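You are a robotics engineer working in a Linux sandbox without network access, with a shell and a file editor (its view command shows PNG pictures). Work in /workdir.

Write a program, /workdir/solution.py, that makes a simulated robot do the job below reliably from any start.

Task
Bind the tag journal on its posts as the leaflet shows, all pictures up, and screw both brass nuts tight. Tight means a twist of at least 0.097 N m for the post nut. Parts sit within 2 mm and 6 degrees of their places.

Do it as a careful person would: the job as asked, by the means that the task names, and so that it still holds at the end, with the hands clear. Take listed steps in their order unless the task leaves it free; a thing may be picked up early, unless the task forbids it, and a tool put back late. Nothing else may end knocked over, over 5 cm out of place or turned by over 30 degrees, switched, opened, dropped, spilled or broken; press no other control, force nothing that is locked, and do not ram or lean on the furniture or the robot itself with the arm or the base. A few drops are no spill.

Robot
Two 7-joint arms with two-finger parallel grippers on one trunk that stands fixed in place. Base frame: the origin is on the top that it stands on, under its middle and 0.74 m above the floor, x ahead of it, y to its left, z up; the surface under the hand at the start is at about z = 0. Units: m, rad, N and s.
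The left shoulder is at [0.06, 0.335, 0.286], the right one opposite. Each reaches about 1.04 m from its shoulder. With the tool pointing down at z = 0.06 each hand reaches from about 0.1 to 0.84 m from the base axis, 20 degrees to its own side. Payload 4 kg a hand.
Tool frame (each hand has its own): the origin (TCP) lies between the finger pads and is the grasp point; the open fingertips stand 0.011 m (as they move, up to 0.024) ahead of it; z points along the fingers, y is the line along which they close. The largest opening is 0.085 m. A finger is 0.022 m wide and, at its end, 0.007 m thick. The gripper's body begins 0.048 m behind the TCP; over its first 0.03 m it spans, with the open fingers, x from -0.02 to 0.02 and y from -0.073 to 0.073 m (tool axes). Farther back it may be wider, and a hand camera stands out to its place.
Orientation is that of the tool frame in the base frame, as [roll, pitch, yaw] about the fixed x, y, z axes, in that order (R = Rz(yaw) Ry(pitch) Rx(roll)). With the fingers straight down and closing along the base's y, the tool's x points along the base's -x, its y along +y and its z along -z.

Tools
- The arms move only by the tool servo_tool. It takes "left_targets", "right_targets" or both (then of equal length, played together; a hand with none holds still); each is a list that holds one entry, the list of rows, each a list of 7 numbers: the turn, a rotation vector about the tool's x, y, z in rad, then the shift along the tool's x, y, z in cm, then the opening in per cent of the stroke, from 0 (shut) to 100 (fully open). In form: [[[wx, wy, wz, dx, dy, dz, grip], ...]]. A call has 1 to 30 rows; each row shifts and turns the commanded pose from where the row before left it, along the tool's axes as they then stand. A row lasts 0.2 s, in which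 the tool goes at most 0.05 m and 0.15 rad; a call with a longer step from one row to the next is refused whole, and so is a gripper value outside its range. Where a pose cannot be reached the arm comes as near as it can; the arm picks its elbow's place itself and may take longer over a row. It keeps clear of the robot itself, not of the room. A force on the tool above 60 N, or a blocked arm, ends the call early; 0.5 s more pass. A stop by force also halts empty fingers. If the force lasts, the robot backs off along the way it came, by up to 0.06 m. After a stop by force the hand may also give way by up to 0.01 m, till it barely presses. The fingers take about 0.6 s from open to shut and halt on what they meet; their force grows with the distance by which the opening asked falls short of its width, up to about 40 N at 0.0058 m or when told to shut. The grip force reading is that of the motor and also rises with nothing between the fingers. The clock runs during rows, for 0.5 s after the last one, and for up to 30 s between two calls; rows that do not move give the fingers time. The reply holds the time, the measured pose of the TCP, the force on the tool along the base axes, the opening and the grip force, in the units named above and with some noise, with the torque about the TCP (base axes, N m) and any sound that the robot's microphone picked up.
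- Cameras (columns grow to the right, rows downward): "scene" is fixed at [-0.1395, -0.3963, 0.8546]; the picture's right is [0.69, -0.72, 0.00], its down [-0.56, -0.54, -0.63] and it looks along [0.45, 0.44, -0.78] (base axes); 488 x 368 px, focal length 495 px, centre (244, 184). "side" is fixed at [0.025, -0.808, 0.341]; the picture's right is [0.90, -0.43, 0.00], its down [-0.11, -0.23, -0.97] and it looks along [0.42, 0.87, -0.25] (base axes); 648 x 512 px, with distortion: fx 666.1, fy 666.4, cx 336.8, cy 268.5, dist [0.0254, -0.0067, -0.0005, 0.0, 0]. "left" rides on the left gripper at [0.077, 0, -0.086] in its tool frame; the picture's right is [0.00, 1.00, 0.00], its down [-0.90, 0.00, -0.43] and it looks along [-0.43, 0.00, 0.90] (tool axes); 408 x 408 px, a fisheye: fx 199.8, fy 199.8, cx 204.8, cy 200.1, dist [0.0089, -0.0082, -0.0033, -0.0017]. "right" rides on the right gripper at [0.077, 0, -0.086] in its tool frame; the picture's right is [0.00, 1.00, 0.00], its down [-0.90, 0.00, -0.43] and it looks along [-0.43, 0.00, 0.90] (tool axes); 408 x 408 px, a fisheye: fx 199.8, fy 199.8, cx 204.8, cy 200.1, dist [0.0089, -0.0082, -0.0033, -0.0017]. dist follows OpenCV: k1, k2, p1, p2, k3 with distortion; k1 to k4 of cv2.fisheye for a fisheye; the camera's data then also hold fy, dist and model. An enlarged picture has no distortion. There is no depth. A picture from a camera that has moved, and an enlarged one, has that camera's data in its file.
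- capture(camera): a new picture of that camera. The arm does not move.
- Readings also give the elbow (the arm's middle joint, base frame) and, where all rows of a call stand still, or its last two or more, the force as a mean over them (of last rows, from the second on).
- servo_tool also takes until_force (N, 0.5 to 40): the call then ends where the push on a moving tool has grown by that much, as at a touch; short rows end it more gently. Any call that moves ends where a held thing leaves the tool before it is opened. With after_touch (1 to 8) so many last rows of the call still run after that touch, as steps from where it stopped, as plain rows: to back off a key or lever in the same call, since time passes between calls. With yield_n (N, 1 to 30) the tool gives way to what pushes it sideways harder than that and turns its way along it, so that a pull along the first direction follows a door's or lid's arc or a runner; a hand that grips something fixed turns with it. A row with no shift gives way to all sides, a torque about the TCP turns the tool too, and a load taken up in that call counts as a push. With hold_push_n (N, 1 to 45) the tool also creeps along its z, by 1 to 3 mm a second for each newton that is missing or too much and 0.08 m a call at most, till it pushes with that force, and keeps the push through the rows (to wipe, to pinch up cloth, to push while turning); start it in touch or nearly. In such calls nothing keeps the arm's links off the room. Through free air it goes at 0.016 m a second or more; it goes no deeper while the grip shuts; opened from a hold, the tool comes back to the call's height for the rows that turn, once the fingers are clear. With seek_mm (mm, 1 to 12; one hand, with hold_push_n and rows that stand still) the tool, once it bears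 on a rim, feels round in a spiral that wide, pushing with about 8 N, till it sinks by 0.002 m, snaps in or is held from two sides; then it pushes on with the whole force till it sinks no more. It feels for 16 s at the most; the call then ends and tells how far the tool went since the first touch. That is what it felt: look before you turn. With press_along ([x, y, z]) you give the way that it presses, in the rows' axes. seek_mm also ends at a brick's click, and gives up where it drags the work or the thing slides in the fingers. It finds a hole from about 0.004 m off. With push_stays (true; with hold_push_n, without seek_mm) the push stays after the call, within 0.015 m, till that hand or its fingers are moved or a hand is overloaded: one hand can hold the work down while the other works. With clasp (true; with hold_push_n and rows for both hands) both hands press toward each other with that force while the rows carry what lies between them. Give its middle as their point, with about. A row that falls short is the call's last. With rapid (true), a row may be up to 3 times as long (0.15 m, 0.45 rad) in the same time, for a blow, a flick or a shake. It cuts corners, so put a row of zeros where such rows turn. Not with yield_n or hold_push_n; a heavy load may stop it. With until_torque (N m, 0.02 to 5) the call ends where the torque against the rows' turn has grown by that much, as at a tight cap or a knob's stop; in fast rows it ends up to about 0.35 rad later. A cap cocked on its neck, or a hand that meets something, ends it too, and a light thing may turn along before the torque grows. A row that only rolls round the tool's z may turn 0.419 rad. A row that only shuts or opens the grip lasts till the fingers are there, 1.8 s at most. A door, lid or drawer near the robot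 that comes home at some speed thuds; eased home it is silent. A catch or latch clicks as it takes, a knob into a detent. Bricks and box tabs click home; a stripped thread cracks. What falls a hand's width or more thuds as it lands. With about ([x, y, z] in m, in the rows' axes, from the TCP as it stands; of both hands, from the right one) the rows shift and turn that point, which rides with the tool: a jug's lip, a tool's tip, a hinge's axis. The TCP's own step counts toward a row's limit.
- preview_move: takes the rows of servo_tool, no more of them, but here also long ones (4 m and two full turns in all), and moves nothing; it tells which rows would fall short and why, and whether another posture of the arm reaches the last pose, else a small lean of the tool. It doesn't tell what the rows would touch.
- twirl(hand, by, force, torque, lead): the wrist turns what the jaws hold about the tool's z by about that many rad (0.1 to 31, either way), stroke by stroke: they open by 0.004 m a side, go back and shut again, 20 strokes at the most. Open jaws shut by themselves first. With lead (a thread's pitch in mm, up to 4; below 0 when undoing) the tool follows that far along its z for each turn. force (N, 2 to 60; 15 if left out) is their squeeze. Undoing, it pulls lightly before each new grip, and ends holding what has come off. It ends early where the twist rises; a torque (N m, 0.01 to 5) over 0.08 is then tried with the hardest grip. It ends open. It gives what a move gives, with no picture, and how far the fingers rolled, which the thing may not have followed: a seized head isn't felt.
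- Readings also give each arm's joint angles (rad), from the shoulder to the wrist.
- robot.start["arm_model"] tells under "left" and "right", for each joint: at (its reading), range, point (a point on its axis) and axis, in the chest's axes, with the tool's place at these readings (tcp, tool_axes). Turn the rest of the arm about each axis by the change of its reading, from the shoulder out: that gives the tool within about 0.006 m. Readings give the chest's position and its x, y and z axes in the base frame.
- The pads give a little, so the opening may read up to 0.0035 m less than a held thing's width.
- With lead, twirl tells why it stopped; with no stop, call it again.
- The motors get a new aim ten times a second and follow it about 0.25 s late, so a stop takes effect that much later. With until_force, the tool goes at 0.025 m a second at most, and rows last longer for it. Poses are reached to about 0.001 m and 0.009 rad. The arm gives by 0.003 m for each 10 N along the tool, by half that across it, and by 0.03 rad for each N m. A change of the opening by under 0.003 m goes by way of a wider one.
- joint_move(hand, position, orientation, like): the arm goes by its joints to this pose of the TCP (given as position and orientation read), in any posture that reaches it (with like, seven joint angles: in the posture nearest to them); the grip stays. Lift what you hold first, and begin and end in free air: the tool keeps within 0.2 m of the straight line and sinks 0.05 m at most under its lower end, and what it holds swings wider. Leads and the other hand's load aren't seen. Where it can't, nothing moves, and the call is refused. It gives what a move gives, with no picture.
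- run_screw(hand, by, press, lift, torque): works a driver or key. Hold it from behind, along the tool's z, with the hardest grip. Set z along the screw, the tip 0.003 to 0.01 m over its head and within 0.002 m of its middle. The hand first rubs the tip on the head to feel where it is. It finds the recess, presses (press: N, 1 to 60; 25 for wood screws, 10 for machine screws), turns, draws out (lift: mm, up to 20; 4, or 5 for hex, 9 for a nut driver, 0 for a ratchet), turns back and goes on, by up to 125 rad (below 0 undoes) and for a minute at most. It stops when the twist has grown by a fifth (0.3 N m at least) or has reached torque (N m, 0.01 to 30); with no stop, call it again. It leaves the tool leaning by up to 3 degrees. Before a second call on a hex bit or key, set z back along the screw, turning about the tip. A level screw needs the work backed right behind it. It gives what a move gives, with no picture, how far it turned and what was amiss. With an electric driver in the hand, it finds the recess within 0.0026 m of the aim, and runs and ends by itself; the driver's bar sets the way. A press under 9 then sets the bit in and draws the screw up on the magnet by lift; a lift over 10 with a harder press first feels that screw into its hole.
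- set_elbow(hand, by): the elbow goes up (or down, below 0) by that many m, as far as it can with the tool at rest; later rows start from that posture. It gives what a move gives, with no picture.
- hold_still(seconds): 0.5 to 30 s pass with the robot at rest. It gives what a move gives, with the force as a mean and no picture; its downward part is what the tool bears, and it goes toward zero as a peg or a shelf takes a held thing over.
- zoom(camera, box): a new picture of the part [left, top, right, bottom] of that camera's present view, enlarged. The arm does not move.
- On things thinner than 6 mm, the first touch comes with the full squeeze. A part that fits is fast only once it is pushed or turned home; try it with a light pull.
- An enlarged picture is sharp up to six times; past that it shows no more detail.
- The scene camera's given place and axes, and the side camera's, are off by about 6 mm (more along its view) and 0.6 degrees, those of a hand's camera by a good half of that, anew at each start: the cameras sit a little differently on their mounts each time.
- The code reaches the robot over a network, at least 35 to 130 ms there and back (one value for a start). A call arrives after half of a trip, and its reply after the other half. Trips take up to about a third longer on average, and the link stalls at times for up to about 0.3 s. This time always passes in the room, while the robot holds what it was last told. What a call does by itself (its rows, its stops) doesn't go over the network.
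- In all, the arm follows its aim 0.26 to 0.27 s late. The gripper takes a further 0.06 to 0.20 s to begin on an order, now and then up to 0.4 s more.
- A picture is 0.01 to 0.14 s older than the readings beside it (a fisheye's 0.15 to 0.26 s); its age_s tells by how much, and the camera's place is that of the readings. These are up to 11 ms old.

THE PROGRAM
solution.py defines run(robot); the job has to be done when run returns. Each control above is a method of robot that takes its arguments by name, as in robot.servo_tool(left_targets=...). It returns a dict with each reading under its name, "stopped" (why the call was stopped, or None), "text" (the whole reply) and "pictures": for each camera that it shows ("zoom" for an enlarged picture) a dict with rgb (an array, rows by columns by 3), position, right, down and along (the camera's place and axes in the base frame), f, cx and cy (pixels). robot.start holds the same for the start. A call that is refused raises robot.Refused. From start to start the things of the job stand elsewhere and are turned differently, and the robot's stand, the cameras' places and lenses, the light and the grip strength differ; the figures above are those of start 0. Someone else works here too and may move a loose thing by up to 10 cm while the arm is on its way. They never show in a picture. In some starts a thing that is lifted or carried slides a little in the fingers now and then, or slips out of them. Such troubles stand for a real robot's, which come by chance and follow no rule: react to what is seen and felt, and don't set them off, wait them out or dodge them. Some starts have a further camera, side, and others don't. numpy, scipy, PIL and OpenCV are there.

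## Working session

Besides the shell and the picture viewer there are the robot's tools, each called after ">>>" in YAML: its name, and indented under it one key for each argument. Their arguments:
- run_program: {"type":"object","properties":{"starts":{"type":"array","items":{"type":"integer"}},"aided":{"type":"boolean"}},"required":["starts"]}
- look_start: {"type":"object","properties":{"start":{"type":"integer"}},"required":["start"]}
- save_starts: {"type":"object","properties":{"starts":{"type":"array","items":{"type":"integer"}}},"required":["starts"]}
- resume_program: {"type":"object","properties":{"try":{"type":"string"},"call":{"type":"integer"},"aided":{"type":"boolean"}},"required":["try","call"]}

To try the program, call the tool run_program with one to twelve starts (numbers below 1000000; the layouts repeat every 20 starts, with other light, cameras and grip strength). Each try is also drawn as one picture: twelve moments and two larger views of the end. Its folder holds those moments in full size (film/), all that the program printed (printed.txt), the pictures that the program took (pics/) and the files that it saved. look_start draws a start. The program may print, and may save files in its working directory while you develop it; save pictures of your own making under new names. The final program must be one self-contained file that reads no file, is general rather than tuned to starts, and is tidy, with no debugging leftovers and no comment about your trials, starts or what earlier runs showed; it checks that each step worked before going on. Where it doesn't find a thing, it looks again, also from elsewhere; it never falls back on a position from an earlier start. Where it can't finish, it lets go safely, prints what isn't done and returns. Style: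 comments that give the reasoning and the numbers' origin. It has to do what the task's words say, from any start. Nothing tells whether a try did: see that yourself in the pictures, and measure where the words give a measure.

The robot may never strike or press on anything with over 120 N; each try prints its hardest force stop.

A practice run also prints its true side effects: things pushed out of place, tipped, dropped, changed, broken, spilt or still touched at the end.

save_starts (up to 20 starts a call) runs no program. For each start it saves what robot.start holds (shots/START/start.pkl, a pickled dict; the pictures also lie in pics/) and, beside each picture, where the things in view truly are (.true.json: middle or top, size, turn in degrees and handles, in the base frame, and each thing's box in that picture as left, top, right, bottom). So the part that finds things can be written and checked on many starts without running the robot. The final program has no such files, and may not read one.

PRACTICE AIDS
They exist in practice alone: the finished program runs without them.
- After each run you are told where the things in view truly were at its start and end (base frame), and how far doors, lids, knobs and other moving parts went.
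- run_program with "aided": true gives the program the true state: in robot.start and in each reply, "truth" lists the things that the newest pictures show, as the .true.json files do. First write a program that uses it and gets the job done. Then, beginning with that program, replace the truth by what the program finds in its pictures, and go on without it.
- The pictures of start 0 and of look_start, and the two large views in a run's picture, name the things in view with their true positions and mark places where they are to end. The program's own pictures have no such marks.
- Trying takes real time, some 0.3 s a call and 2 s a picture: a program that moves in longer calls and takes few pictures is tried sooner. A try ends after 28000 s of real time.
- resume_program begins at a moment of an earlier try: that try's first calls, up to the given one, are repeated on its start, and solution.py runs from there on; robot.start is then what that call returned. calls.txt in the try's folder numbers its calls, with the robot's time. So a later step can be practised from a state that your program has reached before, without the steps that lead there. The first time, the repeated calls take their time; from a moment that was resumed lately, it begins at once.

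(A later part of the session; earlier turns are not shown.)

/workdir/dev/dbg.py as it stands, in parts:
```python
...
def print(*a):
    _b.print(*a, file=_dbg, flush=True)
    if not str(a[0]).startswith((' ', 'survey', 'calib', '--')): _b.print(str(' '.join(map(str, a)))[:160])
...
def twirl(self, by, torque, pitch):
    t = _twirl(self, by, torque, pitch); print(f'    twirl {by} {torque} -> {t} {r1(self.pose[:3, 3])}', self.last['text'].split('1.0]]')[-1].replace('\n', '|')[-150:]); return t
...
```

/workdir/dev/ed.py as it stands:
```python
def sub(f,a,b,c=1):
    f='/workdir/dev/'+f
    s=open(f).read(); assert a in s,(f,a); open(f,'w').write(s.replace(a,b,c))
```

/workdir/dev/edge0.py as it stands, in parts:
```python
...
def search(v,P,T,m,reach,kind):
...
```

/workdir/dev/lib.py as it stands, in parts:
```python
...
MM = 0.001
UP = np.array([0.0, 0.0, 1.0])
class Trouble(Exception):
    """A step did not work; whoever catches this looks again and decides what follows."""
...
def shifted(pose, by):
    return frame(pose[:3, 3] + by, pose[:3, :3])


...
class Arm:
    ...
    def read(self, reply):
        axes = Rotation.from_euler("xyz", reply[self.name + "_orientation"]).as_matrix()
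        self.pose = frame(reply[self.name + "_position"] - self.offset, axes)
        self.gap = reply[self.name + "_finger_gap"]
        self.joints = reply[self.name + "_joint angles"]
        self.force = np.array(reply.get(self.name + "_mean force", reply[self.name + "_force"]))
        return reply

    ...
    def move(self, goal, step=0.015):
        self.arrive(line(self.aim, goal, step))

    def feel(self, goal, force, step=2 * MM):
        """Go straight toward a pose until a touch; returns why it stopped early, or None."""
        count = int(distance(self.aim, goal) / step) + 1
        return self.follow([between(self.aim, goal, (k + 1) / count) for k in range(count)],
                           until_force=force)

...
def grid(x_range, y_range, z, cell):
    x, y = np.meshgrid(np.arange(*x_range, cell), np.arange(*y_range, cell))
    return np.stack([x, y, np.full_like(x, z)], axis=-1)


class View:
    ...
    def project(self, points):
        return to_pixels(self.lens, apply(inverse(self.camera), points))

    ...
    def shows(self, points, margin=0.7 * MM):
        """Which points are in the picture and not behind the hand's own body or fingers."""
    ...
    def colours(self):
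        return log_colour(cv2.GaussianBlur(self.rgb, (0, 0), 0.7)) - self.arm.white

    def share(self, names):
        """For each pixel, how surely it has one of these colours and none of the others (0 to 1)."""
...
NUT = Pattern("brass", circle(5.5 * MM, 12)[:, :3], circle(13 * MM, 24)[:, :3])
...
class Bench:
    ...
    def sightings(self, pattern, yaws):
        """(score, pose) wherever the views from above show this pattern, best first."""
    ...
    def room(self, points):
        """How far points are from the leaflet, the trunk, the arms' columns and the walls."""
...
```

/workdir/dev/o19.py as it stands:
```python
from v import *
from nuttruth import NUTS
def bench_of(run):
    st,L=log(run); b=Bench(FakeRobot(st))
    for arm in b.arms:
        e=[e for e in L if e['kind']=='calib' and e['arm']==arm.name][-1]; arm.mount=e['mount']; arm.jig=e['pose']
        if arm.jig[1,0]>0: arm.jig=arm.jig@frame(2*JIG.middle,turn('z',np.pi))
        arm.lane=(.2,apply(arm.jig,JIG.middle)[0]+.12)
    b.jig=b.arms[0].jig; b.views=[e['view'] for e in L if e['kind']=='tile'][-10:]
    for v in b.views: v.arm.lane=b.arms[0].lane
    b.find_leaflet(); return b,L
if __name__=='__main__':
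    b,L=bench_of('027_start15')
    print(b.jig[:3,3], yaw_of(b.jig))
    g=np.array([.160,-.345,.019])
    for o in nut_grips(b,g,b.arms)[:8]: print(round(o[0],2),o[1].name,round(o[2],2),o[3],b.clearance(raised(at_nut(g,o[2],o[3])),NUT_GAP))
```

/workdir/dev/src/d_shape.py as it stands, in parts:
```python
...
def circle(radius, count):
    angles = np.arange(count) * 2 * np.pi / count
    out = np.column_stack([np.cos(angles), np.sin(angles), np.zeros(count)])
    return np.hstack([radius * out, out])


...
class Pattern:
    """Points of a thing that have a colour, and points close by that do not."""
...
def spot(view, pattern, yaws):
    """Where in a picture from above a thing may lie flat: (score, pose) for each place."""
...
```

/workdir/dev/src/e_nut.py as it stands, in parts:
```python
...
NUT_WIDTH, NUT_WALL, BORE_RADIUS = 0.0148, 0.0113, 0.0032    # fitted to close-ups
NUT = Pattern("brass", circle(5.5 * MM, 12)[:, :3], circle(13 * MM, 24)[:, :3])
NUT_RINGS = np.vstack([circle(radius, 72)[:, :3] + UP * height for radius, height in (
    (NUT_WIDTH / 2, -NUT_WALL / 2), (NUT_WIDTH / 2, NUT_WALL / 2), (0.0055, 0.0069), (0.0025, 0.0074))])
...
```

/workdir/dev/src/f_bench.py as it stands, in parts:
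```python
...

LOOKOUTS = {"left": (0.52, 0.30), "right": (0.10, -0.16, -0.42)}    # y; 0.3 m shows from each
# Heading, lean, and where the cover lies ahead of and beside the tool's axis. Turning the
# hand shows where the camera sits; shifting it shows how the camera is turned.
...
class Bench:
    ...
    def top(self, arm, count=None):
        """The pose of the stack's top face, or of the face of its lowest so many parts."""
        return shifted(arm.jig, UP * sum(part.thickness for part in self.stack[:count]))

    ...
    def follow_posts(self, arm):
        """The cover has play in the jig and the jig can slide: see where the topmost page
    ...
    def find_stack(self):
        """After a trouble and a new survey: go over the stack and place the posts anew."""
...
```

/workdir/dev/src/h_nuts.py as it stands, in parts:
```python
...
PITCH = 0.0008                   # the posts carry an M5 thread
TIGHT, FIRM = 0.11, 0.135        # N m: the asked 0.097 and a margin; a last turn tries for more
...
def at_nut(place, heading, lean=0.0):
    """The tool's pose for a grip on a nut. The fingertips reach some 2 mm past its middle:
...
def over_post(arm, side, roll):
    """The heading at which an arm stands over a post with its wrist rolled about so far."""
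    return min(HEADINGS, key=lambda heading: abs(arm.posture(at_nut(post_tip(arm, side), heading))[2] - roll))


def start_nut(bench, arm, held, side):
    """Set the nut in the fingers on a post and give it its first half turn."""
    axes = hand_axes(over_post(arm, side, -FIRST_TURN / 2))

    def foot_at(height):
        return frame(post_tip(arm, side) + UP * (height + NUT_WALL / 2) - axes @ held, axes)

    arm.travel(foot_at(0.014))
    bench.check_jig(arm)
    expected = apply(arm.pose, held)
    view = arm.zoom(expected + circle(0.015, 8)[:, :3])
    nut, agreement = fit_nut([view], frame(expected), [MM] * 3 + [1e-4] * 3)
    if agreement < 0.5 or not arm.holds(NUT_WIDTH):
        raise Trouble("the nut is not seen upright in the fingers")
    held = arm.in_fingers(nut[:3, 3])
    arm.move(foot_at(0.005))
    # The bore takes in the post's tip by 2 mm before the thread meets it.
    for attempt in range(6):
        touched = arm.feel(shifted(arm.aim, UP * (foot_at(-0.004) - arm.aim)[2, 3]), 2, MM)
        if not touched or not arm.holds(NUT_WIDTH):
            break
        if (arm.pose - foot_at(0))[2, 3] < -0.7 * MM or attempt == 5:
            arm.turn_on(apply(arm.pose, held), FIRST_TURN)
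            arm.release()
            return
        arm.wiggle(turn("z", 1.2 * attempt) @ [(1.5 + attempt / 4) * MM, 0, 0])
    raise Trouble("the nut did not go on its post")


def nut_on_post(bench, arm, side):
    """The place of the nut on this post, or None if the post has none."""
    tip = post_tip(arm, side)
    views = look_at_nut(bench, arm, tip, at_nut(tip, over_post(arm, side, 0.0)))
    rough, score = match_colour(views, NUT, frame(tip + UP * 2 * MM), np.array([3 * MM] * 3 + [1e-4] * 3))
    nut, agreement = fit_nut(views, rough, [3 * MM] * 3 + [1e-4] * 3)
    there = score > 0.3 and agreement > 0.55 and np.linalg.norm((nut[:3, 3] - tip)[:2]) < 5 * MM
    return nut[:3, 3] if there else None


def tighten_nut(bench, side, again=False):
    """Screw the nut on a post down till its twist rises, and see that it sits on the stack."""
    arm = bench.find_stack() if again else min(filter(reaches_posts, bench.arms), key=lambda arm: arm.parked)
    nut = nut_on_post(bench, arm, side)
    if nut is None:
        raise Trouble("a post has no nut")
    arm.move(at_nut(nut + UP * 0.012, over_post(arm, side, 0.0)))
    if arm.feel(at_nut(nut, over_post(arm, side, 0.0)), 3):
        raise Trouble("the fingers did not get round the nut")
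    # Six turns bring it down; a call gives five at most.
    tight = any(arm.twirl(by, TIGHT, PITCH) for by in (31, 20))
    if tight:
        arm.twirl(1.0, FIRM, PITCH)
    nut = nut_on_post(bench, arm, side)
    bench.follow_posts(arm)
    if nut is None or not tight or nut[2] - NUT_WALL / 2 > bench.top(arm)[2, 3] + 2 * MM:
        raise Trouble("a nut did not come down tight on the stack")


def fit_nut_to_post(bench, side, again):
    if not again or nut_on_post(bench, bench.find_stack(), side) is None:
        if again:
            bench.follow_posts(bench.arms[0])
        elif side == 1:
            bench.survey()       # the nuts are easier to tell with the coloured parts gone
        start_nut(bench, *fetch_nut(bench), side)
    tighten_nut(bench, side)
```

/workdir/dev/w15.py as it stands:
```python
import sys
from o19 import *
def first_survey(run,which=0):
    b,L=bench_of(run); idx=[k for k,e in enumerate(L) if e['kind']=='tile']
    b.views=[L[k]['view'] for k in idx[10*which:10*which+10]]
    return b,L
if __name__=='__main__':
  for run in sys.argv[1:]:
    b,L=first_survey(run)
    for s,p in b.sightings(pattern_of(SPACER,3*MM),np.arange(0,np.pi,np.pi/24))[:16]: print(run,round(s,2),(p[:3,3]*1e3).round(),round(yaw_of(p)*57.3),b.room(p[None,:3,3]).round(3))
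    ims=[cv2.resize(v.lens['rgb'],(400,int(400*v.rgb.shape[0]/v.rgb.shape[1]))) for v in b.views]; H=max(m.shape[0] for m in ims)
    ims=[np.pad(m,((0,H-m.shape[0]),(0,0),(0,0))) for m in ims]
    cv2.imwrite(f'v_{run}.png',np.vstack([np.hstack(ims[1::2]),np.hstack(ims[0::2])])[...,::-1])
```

```bash
cd /workdir/dev && cat > w16.py <<'E'
import sys
from w15 import *
for run in sys.argv[1:]:
    b,L=bench_of(run); idx=[k for k,e in enumerate(L) if e['kind']=='tile']
    for w in range(len(idx)//10):
        b.views=[L[k]['view'] for k in idx[10*w:10*w+10]]
        o=[(round(s,2),(p[:2,3]*1e3).round().astype(int).tolist()) for s,p in b.sightings(NUT,[0.0]) if b.room(p[None,:3,3])[0]>0]
        print(run,w,idx[10*w],o[:11])
        for v in b.views: v.shares=None
E
python3 w16.py 030_start0 030_start28
```

```text
030_start0 0 14 [(0.8, [118, -126]), (0.76, [254, 35]), (0.75, [216, -242]), (0.68, [302, 56]), (0.68, [322, 42]), (0.6, [320, -42]), (0.58, [276, 53]), (0.56, [402, 293]), (0.55, [368, 299]), (0.53, [302, -64]), (0.49, [276, -64])]
030_start0 1 72 [(0.84, [116, -124]), (0.75, [322, 36]), (0.74, [322, -46]), (0.65, [303, 50]), (0.65, [277, 50]), (0.58, [292, -64]), (0.45, [252, 54]), (0.42, [253, 26]), (0.4, [293, 20]), (0.38, [249, -331]), (0.37, [254, -48])]
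030_start0 2 107 [(0.92, [303, 52]), (0.82, [118, -127]), (0.78, [216, -243]), (0.73, [290, -61]), (0.71, [320, -45]), (0.7, [321, 30]), (0.67, [275, 52]), (0.65, [239, 28]), (0.62, [283, 30]), (0.34, [263, 30]), (0.29, [252, -53])]
030_start0 3 125 [(0.73, [323, -42]), (0.71, [293, 27]), (0.71, [323, 38]), (0.7, [303, 51]), (0.7, [277, 51]), (0.62, [295, -64]), (0.52, [255, 25]), (0.32, [253, 58])]
030_start0 4 142 [(0.73, [321, 37]), (0.73, [301, 52]), (0.72, [295, 26]), (0.72, [275, 50]), (0.65, [323, -43]), (0.63, [293, -63]), (0.52, [253, 24]), (0.31, [255, 57])]
030_start0 5 155 [(0.79, [215, -244]), (0.73, [322, 34]), (0.73, [293, -56]), (0.69, [323, -38]), (0.66, [294, 38]), (0.62, [248, 38]), (0.55, [308, 56]), (0.36, [259, -46]), (0.33, [276, 56])]
030_start0 6 176 [(0.92, [305, 53]), (0.76, [245, 33]), (0.73, [321, -43]), (0.73, [289, 31]), (0.7, [275, 53]), (0.69, [289, -59]), (0.65, [321, 39])]
030_start28 0 14 [(0.7, [255, 36]), (0.68, [322, -469]), (0.63, [304, 56]), (0.59, [322, -42]), (0.55, [322, 40]), (0.54, [367, 298]), (0.53, [413, 290]), (0.53, [490, -393]), (0.47, [278, -62]), (0.47, [300, -62]), (0.45, [279, 54])]
030_start28 1 38 [(0.72, [322, -468]), (0.56, [366, 290]), (0.55, [322, 37]), (0.54, [322, -43]), (0.51, [254, 30]), (0.51, [278, 52]), (0.48, [300, 52]), (0.45, [392, 272]), (0.41, [294, 22]), (0.41, [254, 51]), (0.39, [410, 350])]
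030_start28 2 58 [(0.79, [489, -385]), (0.7, [320, -471]), (0.57, [321, 34]), (0.56, [255, 38]), (0.49, [291, -63]), (0.44, [323, -41]), (0.39, [252, -357]), (0.37, [369, 374]), (0.37, [279, 54]), (0.36, [370, 279]), (0.35, [301, 54])]
030_start28 3 79 [(0.73, [324, -468]), (0.63, [321, -43]), (0.55, [492, -394]), (0.55, [303, 55]), (0.52, [367, 300]), (0.5, [253, 34]), (0.5, [411, 292]), (0.49, [321, 34]), (0.48, [279, 52]), (0.48, [293, -63]), (0.46, [369, 278])]
030_start28 4 130 [(0.72, [322, -467]), (0.65, [322, 36]), (0.63, [324, -44]), (0.6, [277, 52]), (0.59, [301, 52]), (0.58, [296, -64]), (0.35, [371, 230]), (0.35, [247, 26]), (0.3, [254, -347]), (0.29, [295, 22]), (0.26, [254, 54])]
030_start28 5 167 [(0.72, [322, -466]), (0.7, [321, -46]), (0.61, [319, 36]), (0.55, [297, 49]), (0.52, [293, -66]), (0.52, [275, 49]), (0.52, [249, 19]), (0.52, [249, 60]), (0.48, [289, 23]), (0.33, [252, -346]), (0.32, [251, -50])]
030_start28 6 204 [(0.69, [325, -467]), (0.68, [291, -63]), (0.67, [321, -45]), (0.66, [297, 51]), (0.63, [319, 39]), (0.58, [273, 51]), (0.56, [237, 27]), (0.53, [491, -393]), (0.5, [281, 27])]
030_start28 7 222 [(0.82, [292, 22]), (0.61, [244, 57]), (0.6, [322, -45]), (0.6, [320, 35]), (0.57, [300, 50]), (0.56, [276, 48]), (0.52, [292, -67]), (0.25, [252, 20])]
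030_start28 8 239 [(0.78, [292, 22]), (0.71, [321, 37]), (0.67, [274, 48]), (0.64, [323, -45]), (0.63, [245, 57]), (0.59, [298, 48]), (0.5, [293, -65]), (0.45, [250, 20])]
030_start28 9 252 [(0.71, [489, -387]), (0.7, [291, 35]), (0.66, [293, -61]), (0.62, [321, 31]), (0.59, [323, -43]), (0.4, [245, 35]), (0.32, [277, 53]), (0.29, [257, -51])]
030_start28 10 275 [(0.85, [283, 28]), (0.84, [239, 28]), (0.65, [301, 50]), (0.64, [317, 30]), (0.62, [289, -62]), (0.61, [321, -44]), (0.46, [269, 48])]
```

```bash
cd /workdir/dev && cat > w17.py <<'E'
import sys
from w15 import *
b,L=bench_of('030_start28'); idx=[k for k,e in enumerate(L) if e['kind']=='tile']
P=np.array([.4905,-.392,.007]); ims=[]
for w in (0,1,2,4,5,8,9):
    for k in idx[10*w:10*w+10]:
        v=L[k]['view']
        if v.shows(P[None])[0]:
            c=v.project(P[None])[0]; im=cv2.getRectSubPix(v.lens['rgb'],(48,48),tuple(map(float,c))); sh=cv2.getRectSubPix(v.share('brass'),(48,48),tuple(map(float,c)))
            print(w,k,(v.tool[:3,3]*1e3).round(),c.round(),v.arm.white.round(2),[round(s,2) for s,p in spot(v,NUT,[0.]) if np.linalg.norm(p[:2,3]-P[:2])<.02], v.colours()[int(c[1]),int(c[0])-5].round(2))
            ims.append(cv2.resize(np.vstack([im,np.dstack([sh*255]*3).astype(np.uint8)]),None,fx=4,fy=4,interpolation=cv2.INTER_NEAREST))
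cv2.imwrite('v1.png',np.hstack(ims)[...,::-1])
E
python3 w17.py
```

```text
0 23 [ 415. -420.  251.] [174. 214.] [ 0.07 -0.08  5.2 ] [0.53] [ 0.08 -0.49  0.05]
1 43 [ 366. -371.  249.] [230. 224.] [ 0.07 -0.08  5.2 ] [] [ 0.   -0.3   0.06]
2 61 [ 366. -210.  250.] [398. 224.] [ 0.07 -0.08  5.2 ] [0.79] [ 0.24 -0.63 -0.69]
2 63 [ 366. -470.  249.] [123. 225.] [ 0.07 -0.08  5.2 ] [0.51] [ 0.02 -0.44  0.17]
4 135 [ 367. -370.  250.] [229. 225.] [ 0.07 -0.08  5.2 ] [] [-0.01 -0.29  0.16]
5 176 [ 367. -370.  250.] [230. 226.] [ 0.07 -0.08  5.2 ] [] [-0.02 -0.32  0.22]
8 244 [ 366. -371.  249.] [230. 225.] [ 0.07 -0.08  5.2 ] [] [ 0.03 -0.32 -0.02]
9 255 [ 365. -210.  249.] [397. 225.] [ 0.07 -0.08  5.2 ] [0.71] [ 0.24 -0.62 -0.62]
9 257 [ 365. -469.  249.] [123. 225.] [ 0.07 -0.08  5.2 ] [0.49] [ 0.08 -0.45  0.05]
```

View /workdir/dev/v1.png

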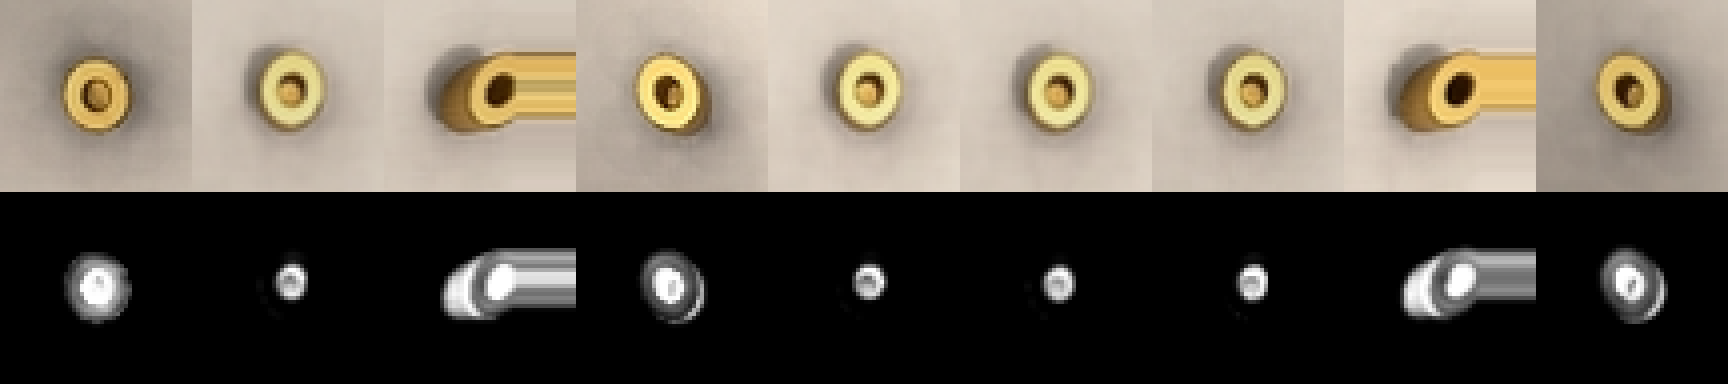

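```bash
cd /workdir/dev && cat > w18.py <<'E'
import sys,copy
from w15 import *
b,L=first_survey('030_start0'); b31,_=first_survey('030_start31')
pts=grid((.08,.62),(-.6,.66),.012,.01)
def cover(b,look,aside):
    ok=np.zeros(pts.shape[:2],int)
    base=b.views[0:2]
    for y in look:
        for v0 in base:
            v=copy.copy(v0); d=np.array([-abs(aside),y+aside-v0.tool[1,3],0]); v.given=shifted(v0.given,d); v.tool=shifted(v0.tool,d)
            ok+=np.all([v.shows(pts+o,4*MM) for o in ([0,0,0],[.008,0,0],[-.008,0,0],[0,.008,0],[0,-.008,0])],axis=0)
    return ok
ims=[]
for look in ((.52,.30,.10,-.16,-.42),(.52,.32,.12,-.07,-.26,-.45)):
    ims.append(np.hstack([np.pad(np.minimum(cover(bb,look,a),2)[::-1].T[::-1]*120,2,constant_values=60).T[::-1].T for bb in (b,b31) for a in (0,.05,-.05)]))
im=cv2.resize(np.vstack(ims).astype(np.uint8),None,fx=4,fy=4,interpolation=cv2.INTER_NEAREST); cv2.imwrite('v1.png',im); print(im.shape)
E
python3 w18.py
```

```text
(464, 3120)
```

View /workdir/dev/v1.png

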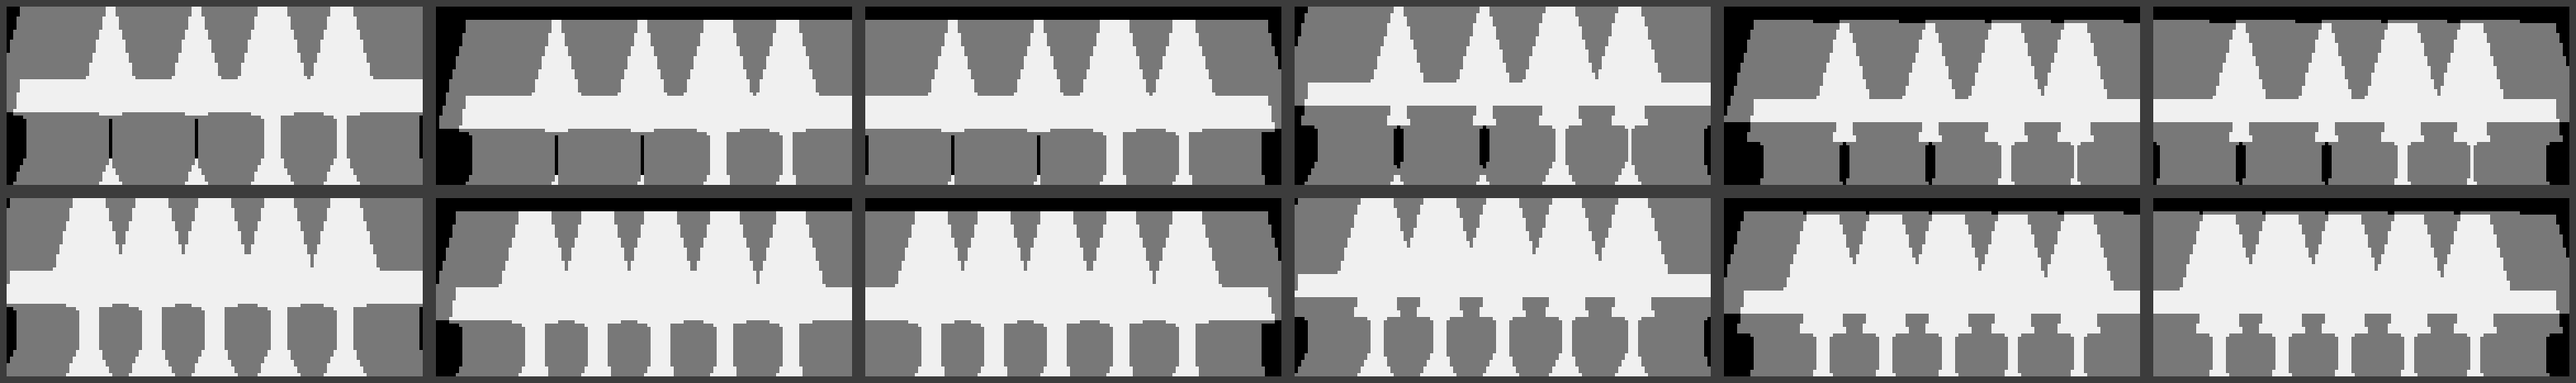

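```bash
cd /workdir/runs && python3 - <<'E'
import re,glob
for p in sorted(glob.glob('02[789]_*/debug.txt')+glob.glob('030_*/debug.txt')):
    L=open(p).read().split('\n')
    for i,l in enumerate(L):
        if l.startswith('  heldnut'):
            ev=[]; j=i+1
            while j<len(L) and not L[j].startswith(('Trouble','--','survey','  nut#','  jig','  fit')):
                m=re.search(r'at \[(.*?)\].*goal \[(.*?)\]',L[j])
                if "('until_force', 2)" in L[j]: ev.append(str(round(float(m[1].split(',')[2])-float(m[2].split(',')[2])-4,1)))
                if 'hold_push' in L[j]: ev.append('turn'+re.search(r'aim-err (\[.*?\])',L[j])[1].replace(' ',''))
                if 'postnut' in L[j]: ev.append(L[j].split('q=')[1].split(' d ')[0]); break
                j+=1
            print(p[:-10].replace('_start',' '),l.split('q=')[1][:4],l.split(' d ')[1].replace(' ',''),' '.join(ev))
E
```

```text
027 10 1.00 [-0.2,0.1,0.0] -1.8 turn[0.1,0.4,-0.4]
027 10 0.83 [0.1,0.5,-0.3] -0.9 turn[0.3,-0.5,-0.6]
027 14 0.91 [1.0,-0.4,1.1] -0.9 turn[0.2,0.4,-0.1]
027 15 1.00 [0.1,0.2,-0.3] -0.4 -0.6 -0.6 -0.7 turn[-0.4,1.0,-0.6]
027 5 0.91 [0.2,-0.3,0.1] -1.2 turn[0.5,0.8,-0.5]
027 5 1.00 [-0.0,-0.5,0.1] -1.6 turn[-0.9,-0.7,-0.6]
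027 8 0.97 [0.5,0.2,-0.0] -1.5 turn[-0.2,1.2,-0.3]
028 14 1.00 [-0.0,0.3,-0.5] -1.1 turn[0.6,-0.2,-0.9]
028 14 0.97 [0.1,0.1,0.2] -2.1 turn[1.0,-0.7,-0.5]
028 15 0.97 [-0.2,-0.1,-0.1] -1.5 turn[0.0,-0.2,-0.6]
028 15 1.00 [-0.0,-0.1,-0.2] -0.8 turn[-0.4,1.3,-0.8]
028 4 1.00 [-0.1,-0.2,-0.3] -1.1 turn[-0.6,-0.3,-0.4]
028 4 0.97 [-0.2,0.1,0.0] -1.7 turn[0.6,0.3,-0.8]
028 8 1.00 [-0.2,0.3,-0.2] -1.9 turn[1.5,0.7,-0.5]
029 24 0.92 [-0.1,-0.2,0.0] 0.3 -0.8 turn[-0.9,0.8,-0.9] 0.70 [312.7, 43.4, 72.0]
029 24 0.88 [0.1,0.0,-0.5] -0.9 turn[0.6,0.0,-0.7] 0.82 [276.6, 42.4, 72.7]
029 28 1.00 [0.2,-0.1,0.6] -0.9 turn[0.3,-0.1,-0.6] 0.93 [314.1, 41.3, 73.2]
029 28 0.85 [0.5,-0.1,0.6] -1.1 turn[-1.1,-0.6,-0.4] 0.92 [274.9, 40.3, 72.5]
029 34 0.91 [1.0,-0.2,-0.0] -0.9 turn[0.9,-0.6,-1.0] 0.73 [312.5, 239.5, 72.8]
029 34 0.91 [0.6,0.1,-0.5] -0.7 turn[0.4,-0.1,0.3] 0.82 [276.6, 240.7, 72.7]
029 54 0.94 [-0.8,-0.3,0.3] -2.0 turn[0.1,0.9,-1.2] 0.69 [313.0, 241.6, 72.5]
029 54 1.00 [-1.2,-0.2,0.1] -2.4 turn[0.1,0.5,-0.7] 0.80 [275.8, 239.9, 72.4]
029 8 1.00 [0.0,0.1,0.0] -2.2 turn[-0.6,0.1,-0.4] 0.95 [313.6, 41.4, 74.0]
029 8 1.00 [0.1,0.0,-0.5] -1.3 turn[-0.8,-0.9,-0.4] 0.83 [275.3, 39.7, 73.1]
030 0 0.86 [-0.2,-0.2,-0.2] 0.5 0.5 0.5 0.5 0.7 0.7 turn[-1.1,-1.1,-0.3] 0.74 [313.4, 39.9, 71.7]
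030 0 0.86 [0.1,0.3,0.1] -0.1 -1.5 turn[-0.3,0.2,-0.9] 0.68 [277.7, 40.5, 72.1]
030 15 0.85 [-0.4,0.3,0.4] -1.1 turn[1.0,-0.5,-0.7] 0.88 [312.7, 140.0, 72.7]
030 15 0.79 [-0.5,0.6,-0.0] -1.8 turn[0.5,-0.3,-0.6] 0.77 [276.2, 140.9, 73.0]
030 19 0.80 [0.2,0.9,0.2] -1.9 turn[-0.3,0.4,-0.9] 0.84 [262.8, 240.3, 72.9]
030 19 0.85 [-0.2,0.3,-0.4] -0.5 -0.6 -0.5 -0.5 -0.9 turn[-1.5,0.3,-0.2] 0.62 [225.3, 240.4, 72.8]
030 22 0.89 [-0.0,0.2,0.3] -1.2 turn[-0.2,0.7,-0.8] 0.78 [258.9, 90.5, 73.1]
030 22 0.83 [0.2,0.0,-0.1] -1.4 turn[-1.0,-0.3,-0.5] 0.75 [222.7, 90.4, 71.8]
030 24 0.82 [-0.2,-0.2,0.3] -0.9 turn[-0.4,0.5,-0.4] 0.70 [310.9, 42.5, 71.5]
030 24 0.88 [0.0,0.2,0.3] -1.5 turn[-0.1,-0.0,-0.9] 0.74 [272.6, 40.6, 71.9]
030 28 0.93 [0.6,-0.4,0.2] 0.4 0.3 0.0 0.2 0.0 0.2 turn[1.0,0.5,-0.6] 0.75 [310.2, 39.3, 72.1]
030 28 0.80 [-0.0,-0.0,0.2] -0.9 turn[0.7,-0.5,-0.5] 0.69 [273.3, 37.3, 72.8]
030 31 0.79 [-0.4,-0.3,-0.0] -1.4 turn[0.3,-0.2,-0.5] 0.78 [262.8, 189.7, 71.5]
030 31 0.79 [0.2,0.0,0.1] -1.3 turn[0.5,0.2,-0.5] 0.68 [226.1, 190.6, 73.0]
030 34 0.97 [0.3,0.0,0.4] -2.4 turn[0.3,-0.6,-1.0] 0.74 [312.9, 241.2, 70.3]
030 34 0.88 [0.5,-0.3,0.0] -1.6 turn[0.1,0.7,-0.4] 0.65 [276.4, 241.6, 70.6]
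```

```bash
cd /workdir/dev && cat > e3.py <<'E'
from ed import sub
sub('src/f_bench.py','''LOOKOUTS = {"left": (0.52, 0.30), "right": (0.10, -0.16, -0.42)}    # y; 0.3 m shows from each
''','''# Places along y to look down from; each shows 0.24 m of the table between the fingers.
LOOKOUTS = {"left": (0.52, 0.32), "right": (0.12, -0.07, -0.26, -0.45)}
''')
sub('src/e_nut.py','''NUT = Pattern("brass", circle(5.5 * MM, 12)[:, :3], circle(13 * MM, 24)[:, :3])
''','''# Upside down, a nut's flat face may gleam so pale that only its bore looks like brass.
NUT = Pattern("brass", np.vstack([circle(5.5 * MM, 12), circle(2 * MM, 10)])[:, :3],
              circle(13 * MM, 24)[:, :3])
''')
sub('src/h_nuts.py','''    for attempt in range(6):
        touched =''','''    for attempt in range(4):
        touched =''')
sub('src/h_nuts.py','''< -0.7 * MM or attempt == 5:''','''< -0.7 * MM or attempt == 3:''')
sub('src/h_nuts.py','''    there = score > 0.3 and agreement > 0.55 and np.linalg.norm((nut[:3, 3] - tip)[:2]) < 5 * MM
    return nut[:3, 3] if there else None
''','''    # A nut's middle lies level with the post's tip when it is home, and 4 mm higher at first.
    there = np.linalg.norm(nut[:3, 3] - tip - UP * 2 * MM) < 6 * MM
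    return nut[:3, 3] if there and score > 0.3 and agreement > 0.48 else None
''')
s=open('src/h_nuts.py').read()
a=s.index('def tighten_nut'); b=s.index('def fit_nut_to_post')
s=s[:a]+'''def tighten_nut(bench, side, again=False):
    """Screw the nut on a post down till its twist rises, and see that it sits on the stack."""
    arm = bench.find_stack() if again else min(filter(reaches_posts, bench.arms), key=lambda arm: arm.parked)
    tight = False
    # Six turns bring a nut down, and one twirl gives two and a half. The hand and the jig
    # wander by a millimetre or two meanwhile, so each twirl begins with a new look.
    for _ in range(6):
        nut = nut_on_post(bench, arm, side)
        bench.follow_posts(arm)
        if nut is None:
            raise Trouble("a post has no nut")
        if tight:
            if nut[2] - NUT_WALL / 2 > bench.top(arm)[2, 3] + 2 * MM:
                raise Trouble("a nut is stuck above the stack")
            return
        arm.move(at_nut(nut + UP * 0.012, over_post(arm, side, 0.0)))
        if arm.feel(at_nut(nut, over_post(arm, side, 0.0)), 3):
            raise Trouble("the fingers did not get round the nut")
        tight = arm.twirl(31, TIGHT, PITCH)
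        if tight:
            arm.twirl(1.0, FIRM, PITCH)
    raise Trouble("a nut does not get tight")


'''+s[b:]
open('src/h_nuts.py','w').write(s)
E
python3 e3.py && python3 build.py dbg.py && cat n8.py && sed -i 's/\[-10:\]/[-10:]/' o19.py && python3 w16.py 030_start28 | cut -c1-200
```

```text
from v import *
import glob, lib
QS=[]
_f=lib.fit_nut
def f(views,guess,spread):
    p,q=_f(views,guess,spread); QS.append(round(float(q),2)); return p,q
lib.fit_nut=f
_m=lib.match_colour
def m(*a):
    p,s=_m(*a); QS.append(f'c{s:.2f}'); return p,s
lib.match_colour=m
for run in sorted(sum((glob.glob('../runs/'+a) for a in sys.argv[1:]),[])):
    run=run.split('/')[-1]; st,L=log(run); k=0
    while k<len(L):
        e=L[k]
        if e['kind']=='nut':
            pair=k+1<len(L) and L[k+1]['kind']=='nut' and np.allclose(L[k+1]['guess'],e['guess'])
            vs=[x['view'] for x in L[k:k+1+pair]]; QS.clear(); t=time.time()
            if e['q']==0 and e['guess'][2]<.05:
                r=lib.locate_nut(vs,e['guess']); print(run,k,'loose',r and (np.round(r[0][:3,3]*1e3,1).tolist(),r[1],np.round(r[0][:2,2],1).tolist()),'was',np.round(e['pose'][:3,3]*1e3,1),QS,f'{time.time()-t:.1f}s')
            else:
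                p,q=f(vs,frame(e['guess']),[(3 if pair else 1)*MM]*3+[1e-4]*3); print(run,k,'post' if pair else 'held',np.round((p-e['pose'])[:3,3]*1e3,1),QS,round(e['q'],2))
            k+=pair
        k+=1
030_start28 0 14 [(0.77, [255, 36]), (0.72, [490, -393]), (0.72, [324, -42]), (0.67, [324, 42]), (0.64, [304, 56]), (0.59, [326, -465]), (0.59, [277, 54]), (0.59, [278, -62]), (0.59, [300, -62]), (0.5
030_start28 1 38 [(0.7, [324, -43]), (0.66, [324, 37]), (0.65, [254, 26]), (0.65, [278, 52]), (0.63, [326, -464]), (0.59, [366, 290]), (0.54, [302, 52]), (0.5, [390, 272]), (0.49, [254, 59]), (0.48, [
030_start28 2 58 [(0.74, [489, -385]), (0.71, [323, 34]), (0.62, [255, 38]), (0.62, [293, -61]), (0.58, [323, -43]), (0.57, [324, -467]), (0.52, [277, 54]), (0.5, [301, 54]), (0.42, [255, -47]), (0.39
030_start28 3 79 [(0.76, [321, -43]), (0.74, [492, -394]), (0.65, [275, 52]), (0.61, [251, 34]), (0.61, [291, -63]), (0.61, [326, -466]), (0.6, [367, 300]), (0.6, [301, 52]), (0.59, [319, 32]), (0.52,
030_start28 4 130 [(0.78, [322, 36]), (0.77, [322, -44]), (0.74, [277, 52]), (0.73, [301, 52]), (0.62, [300, -64]), (0.61, [324, -463]), (0.43, [249, 22]), (0.36, [293, 24]), (0.35, [490, -393]), (0.3
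030_start28 5 167 [(0.8, [321, -46]), (0.73, [319, 36]), (0.68, [297, 49]), (0.66, [275, 49]), (0.64, [247, 58]), (0.63, [324, -462]), (0.6, [247, 21]), (0.57, [293, -66]), (0.52, [293, 23]), (0.34, [
030_start28 6 204 [(0.8, [301, 49]), (0.78, [321, -43]), (0.75, [319, 39]), (0.73, [291, -65]), (0.72, [273, 51]), (0.71, [491, -393]), (0.66, [237, 27]), (0.63, [279, 29]), (0.54, [327, -465]), (0.32
030_start28 7 222 [(0.83, [292, 22]), (0.73, [320, -45]), (0.72, [300, 50]), (0.71, [274, 50]), (0.71, [322, 33]), (0.62, [246, 57]), (0.59, [290, -67]), (0.35, [490, -392]), (0.35, [248, 20]), (0.28,
030_start28 8 239 [(0.81, [292, 22]), (0.8, [321, 37]), (0.77, [323, -45]), (0.76, [274, 48]), (0.72, [298, 48]), (0.66, [245, 59]), (0.58, [295, -67]), (0.57, [246, 20]), (0.37, [489, -392]), (0.28, 
030_start28 9 252 [(0.75, [323, -43]), (0.72, [293, 35]), (0.71, [321, 31]), (0.67, [489, -385]), (0.65, [295, -61]), (0.59, [245, 35]), (0.48, [275, 51]), (0.33, [251, -343]), (0.3, [253, -165]), (0.
030_start28 10 275 [(0.85, [283, 28]), (0.84, [239, 28]), (0.79, [301, 50]), (0.77, [317, 30]), (0.76, [321, -44]), (0.68, [293, -66]), (0.56, [269, 48]), (0.38, [253, -166]), (0.35, [253, -349]), (0.
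```

```bash
cd /workdir/dev && (python3 n8.py '027*' '028*' | grep loose > a.txt & python3 n8.py '029*' '030*' | grep loose > b.txt; wait; cat a.txt b.txt | sed 's/_start/ /; s/loose //; s/ [0-9.]*s$//' | cut -c1-170)
```

```text
027 10 24 ([122.2, -221.8, 4.7], 0, [-0.0, 0.0]) was [ 122.2 -221.8    4.7] ['c0.89', 0.91]
027 10 29 ([204.0, -65.1, 7.3], 0, [-0.0, -0.0]) was [204.  -65.1   7.3] ['c0.75', 0.91]
027 14 21 ([215.6, -129.8, 16.2], 0, [-0.0, 0.0]) was [ 215.5 -129.9   16. ] ['c0.98', 0.95]
027 14 26 ([169.8, -184.6, 8.4], 2, [0.0, -0.0]) was [ 169.8 -184.6    8.4] ['c0.95', 0.88]
027 15 24 ([450.6, -40.9, 15.5], 0, [-0.0, 0.0]) was [450.6 -40.9  15.5] ['c0.78', 0.93]
027 15 49 None was [373.7 369.6  16.7] ['c0.44', 'c0.46']
027 4 24 ([380.2, -113.6, 8.0], 2, [-0.0, -0.0]) was [ 380.2 -113.6    8. ] ['c0.97', 0.9]
027 5 24 ([358.7, -247.0, 14.0], 0, [0.0, -0.0]) was [ 358.7 -247.1   13.9] ['c0.64', 0.99]
027 5 29 ([193.2, -257.8, 4.9], 0, [0.0, 0.0]) was [ 193.2 -257.8    4.9] ['c0.74', 0.8]
027 8 24 ([318.5, -469.8, 9.8], 0, [0.0, 0.0]) was [ 318.4 -469.8    9.7] ['c0.83', 0.91]
027 8 29 None was [412.2 298.1  23.2] ['c0.37', 'c0.39']
027 8 41 None was [370.1 276.4  19. ] ['c0.44', 'c0.45']
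027 8 43 None was [412.  369.   17.5] ['c0.35', 'c0.46']
027 8 55 ([490.3, -393.0, 7.7], 2, [-0.0, -0.0]) was [ 490.3 -393.     7.7] ['c0.76', 0.88]
028 14 21 ([215.6, -131.6, 14.4], 0, [0.0, -0.0]) was [ 215.5 -131.6   14.3] ['c0.96', 0.91]
028 14 26 ([169.9, -183.9, 6.0], 2, [0.0, 0.0]) was [ 169.9 -183.8    5.8] ['c0.98', 0.86]
028 14 28 ([351.5, -106.7, 13.2], 0, [-0.0, 0.0]) was [ 351.5 -106.6   13.1] ['c0.91', 0.95]
028 15 24 ([449.7, -41.0, 14.4], 0, [-0.0, 0.0]) was [449.7 -41.   14.5] ['c0.78', 0.91]
028 15 29 ([156.4, -345.2, 8.2], 0, [-0.0, 0.0]) was [ 156.3 -345.3    8. ] ['c0.60', 0.94]
028 15 31 ([499.6, 490.0, 5.5], 0, [-0.0, -0.0]) was [499.6 490.    5.5] ['c0.86', 0.88]
028 4 24 ([380.9, -114.6, 7.6], 2, [0.0, -0.0]) was [ 380.9 -114.6    7.5] ['c0.97', 0.86]
028 4 26 ([531.5, 428.6, 6.4], 0, [-0.0, -0.0]) was [531.5 428.6   6.4] ['c0.91', 0.85]
028 4 31 ([198.5, -359.7, 12.1], 0, [-0.0, 0.0]) was [ 198.5 -359.6   12.2] ['c0.69', 0.92]
028 4 33 ([439.2, 71.9, 5.1], 0, [-0.0, -0.0]) was [439.2  71.9   5. ] ['c0.90', 0.85]
028 8 24 ([318.5, -469.6, 9.4], 0, [0.0, 0.0]) was [ 318.5 -469.6    9.4] ['c0.82', 0.92]
028 8 29 None was [414.9 294.5  29.3] ['c0.37', 'c0.39']
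028 8 41 None was [371.5 279.8  19.1] ['c0.43', 'c0.44']
028 8 53 ([490.6, -392.7, 7.5], 2, [0.0, 0.0]) was [ 490.6 -392.7    7.5] ['c0.76', 0.88]
029 24 24 ([379.7, -112.8, 5.4], 2, [-0.0, 0.0]) was [ 379.6 -112.8    5.3] ['c0.98', 0.86]
029 24 36 ([524.7, 419.0, 5.8], 0, [-0.0, -0.0]) was [524.7 419.    5.7] ['c0.90', 0.86]
029 24 41 ([199.1, -358.1, 13.7], 0, [-0.0, 0.0]) was [ 199.2 -358.1   13.7] ['c0.71', 0.9]
029 24 43 ([439.0, 70.8, 6.3], 0, [0.0, -0.0]) was [439.   70.8   6.2] ['c0.91', 0.84]
029 28 24 ([318.5, -468.6, 8.5], 0, [0.0, 0.0]) was [ 318.4 -468.6    8.5] ['c0.86', 0.93]
029 28 29 ([490.5, -392.0, 6.5], 2, [-0.0, 0.0]) was [ 490.6 -392.     6.5] ['c0.75', 0.89]
029 28 31 ([502.3, -495.8, 6.7], 1, [0.5, -0.9]) was [ 502.4 -495.9    6.8] ['c0.95', 0.48, 0.41, 0.34, 0.88, 0.88, 0.45, 0.49, 0.92, 0.93]
029 28 33 ([501.5, -502.9, 5.8], 0, [-0.0, 0.0]) was [ 501.5 -502.9    5.8] ['c0.80', 0.93]
029 34 21 ([214.4, -130.4, 13.9], 0, [0.0, -0.0]) was [ 214.4 -130.3   13.8] ['c0.87', 0.91]
029 34 26 ([169.4, -184.0, 8.4], 2, [0.0, 0.0]) was [ 169.3 -184.     8.4] ['c0.97', 0.86]
029 34 38 ([165.7, -152.0, 5.3], 1, [0.2, -1.0]) was [ 165.6 -152.3    6.1] ['c0.96', 0.4, 0.39, 0.55, 0.78, 0.73, 0.54, 0.52, 0.8, 0.8]
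029 34 40 ([350.4, -113.3, 14.1], 0, [0.0, -0.0]) was [ 350.3 -113.3   14. ] ['c0.79', 0.98]
029 34 52 ([360.3, -108.4, 14.7], 0, [0.0, -0.0]) was [ 360.2 -108.4   14.6] ['c0.79', 0.98]
029 44 24 ([381.7, -114.9, 9.1], 2, [0.0, 0.0]) was [ 381.7 -114.9    9.1] ['c0.97', 0.89]
029 44 26 ([531.4, 432.7, 6.2], 1, [0.5, 0.9]) was [532.  433.1   6.9] ['c0.96', 0.32, 0.49, 0.91, 0.91, 0.44, 0.47, 0.75, 0.77, 0.51]
029 44 38 ([531.4, 432.7, 6.1], 1, [0.5, 0.9]) was [532.2 433.1   7.5] ['c0.95', 0.33, 0.52, 0.91, 0.9, 0.52, 0.53, 0.82, 0.79, 0.5]
029 44 50 ([532.0, 432.8, 6.9], 1, [0.5, 0.9]) was [532.8 433.2   8.2] ['c0.95', 0.35, 0.51, 0.91, 0.91, 0.48, 0.44, 0.8, 0.81, 0.5]
029 54 23 ([215.0, -130.9, 12.7], 0, [0.0, 0.0]) was [ 214.9 -130.8   12.6] ['c0.96', 0.91]
029 54 28 ([169.8, -183.9, 6.6], 2, [0.0, 0.0]) was [ 169.8 -183.9    6.5] ['c0.98', 0.88]
029 54 30 ([350.3, -114.5, 12.8], 0, [0.0, 0.0]) was [ 350.2 -114.4   12.6] ['c0.90', 0.94]
029 8 24 ([318.6, -469.7, 9.3], 0, [0.0, 0.0]) was [ 318.6 -469.7    9.2] ['c0.82', 0.91]
029 8 29 None was [ 251.4 -355.6   19. ] ['c0.32', 'c0.32']
029 8 31 None was [ 289.8 -352.1   17.4] ['c0.36', 'c0.36']
029 8 43 None was [394.  273.5  18.4] ['c0.37', 'c0.63', 0.32, 0.52, 0.36, 0.45, 0.42, 0.37, 0.31, 0.5, 0.35]
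029 8 55 ([490.2, -392.7, 6.4], 2, [0.0, 0.0]) was [ 490.1 -392.7    6.4] ['c0.76', 0.88]
029 8 57 ([532.7, -435.8, 9.2], 1, [-0.5, 0.9]) was [ 532.4 -435.5    8.5] ['c0.89', 0.3, 0.56, 0.56, 0.85, 0.85, 0.56, 0.56, 0.85, 0.81]
029 8 59 ([534.1, -444.3, 7.0], 0, [-0.0, -0.0]) was [ 534.2 -444.3    7.1] ['c0.68', 0.92]
030 0 117 ([104.6, -124.6, 7.3], 0, [0.0, 0.0]) was [ 104.6 -124.6    7.3] ['c0.88', 0.85]
030 0 168 ([211.1, -243.8, 13.2], 0, [-0.0, -0.0]) was [ 211.  -243.8   13.2] ['c0.87', 0.96]
030 15 103 ([449.9, -40.9, 14.5], 0, [-0.0, 0.0]) was [449.9 -40.9  14.5] ['c0.84', 0.9]
030 15 128 ([157.9, -344.7, 10.0], 0, [0.0, -0.0]) was [ 157.9 -344.7   10. ] ['c0.64', 0.97]
030 15 130 ([350.2, -499.8, 9.1], 0, [0.0, 0.0]) was [ 350.3 -499.8    9.1] ['c0.80', 0.84]
030 19 115 ([271.1, -80.3, 13.9], 0, [0.0, -0.0]) was [271.  -80.3  13.9] ['c0.91', 0.98]
030 19 140 ([207.5, -280.6, 8.3], 0, [0.0, 0.0]) was [ 207.5 -280.6    8.3] ['c0.83', 0.89]
030 19 142 ([289.4, -109.2, 15.6], 0, [0.0, -0.0]) was [ 289.3 -109.2   15.6] ['c0.94', 0.95]
030 22 102 ([552.5, -282.3, 6.4], 0, [-0.0, -0.0]) was [ 552.5 -282.3    6.5] ['c0.66', 0.91]
030 22 127 ([332.4, -236.5, 13.0], 0, [0.0, -0.0]) was [ 332.4 -236.5   13. ] ['c0.70', 0.97]
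030 24 125 ([380.5, -113.2, 6.4], 2, [0.0, 0.0]) was [ 380.5 -113.2    6.4] ['c0.97', 0.89]
030 24 127 ([474.2, 492.5, 5.5], 0, [-0.0, -0.0]) was [474.2 492.5   5.5] ['c0.86', 0.91]
030 24 152 ([199.2, -358.0, 13.3], 0, [-0.0, 0.0]) was [ 199.2 -358.    13.3] ['c0.71', 0.92]
030 24 154 ([530.1, 399.9, 4.3], 0, [-0.0, -0.0]) was [530.1 399.9   4.4] ['c0.92', 0.86]
030 28 214 ([319.2, -469.3, 10.0], 0, [0.0, 0.0]) was [ 319.2 -469.3    9.9] ['c0.85', 0.92]
030 28 265 ([490.5, -392.2, 6.6], 2, [-0.0, 0.0]) was [ 490.5 -392.2    6.6] ['c0.71', 0.86]
030 28 267 ([504.0, -497.2, 6.3], 0, [-0.0, 0.0]) was [ 504.  -497.2    6.3] ['c0.77', 0.94]
030 31 129 ([437.4, -121.8, 6.1], 0, [-0.0, 0.0]) was [ 437.4 -121.8    6.2] ['c0.69', 0.9]
030 31 154 ([506.9, -207.2, 6.5], 0, [-0.0, 0.0]) was [ 506.9 -207.2    6.5] ['c0.81', 0.91]
030 34 120 ([169.4, -183.9, 5.4], 2, [0.0, -0.0]) was [ 169.4 -183.9    5.4] ['c0.97', 0.88]
030 34 122 ([349.8, -112.2, 11.1], 0, [0.0, -0.0]) was [ 349.8 -112.2   11.1] ['c0.79', 0.96]
030 34 148 ([214.9, -131.1, 12.6], 0, [0.0, 0.0]) was [ 214.9 -131.1   12.6] ['c0.87', 0.9]
```

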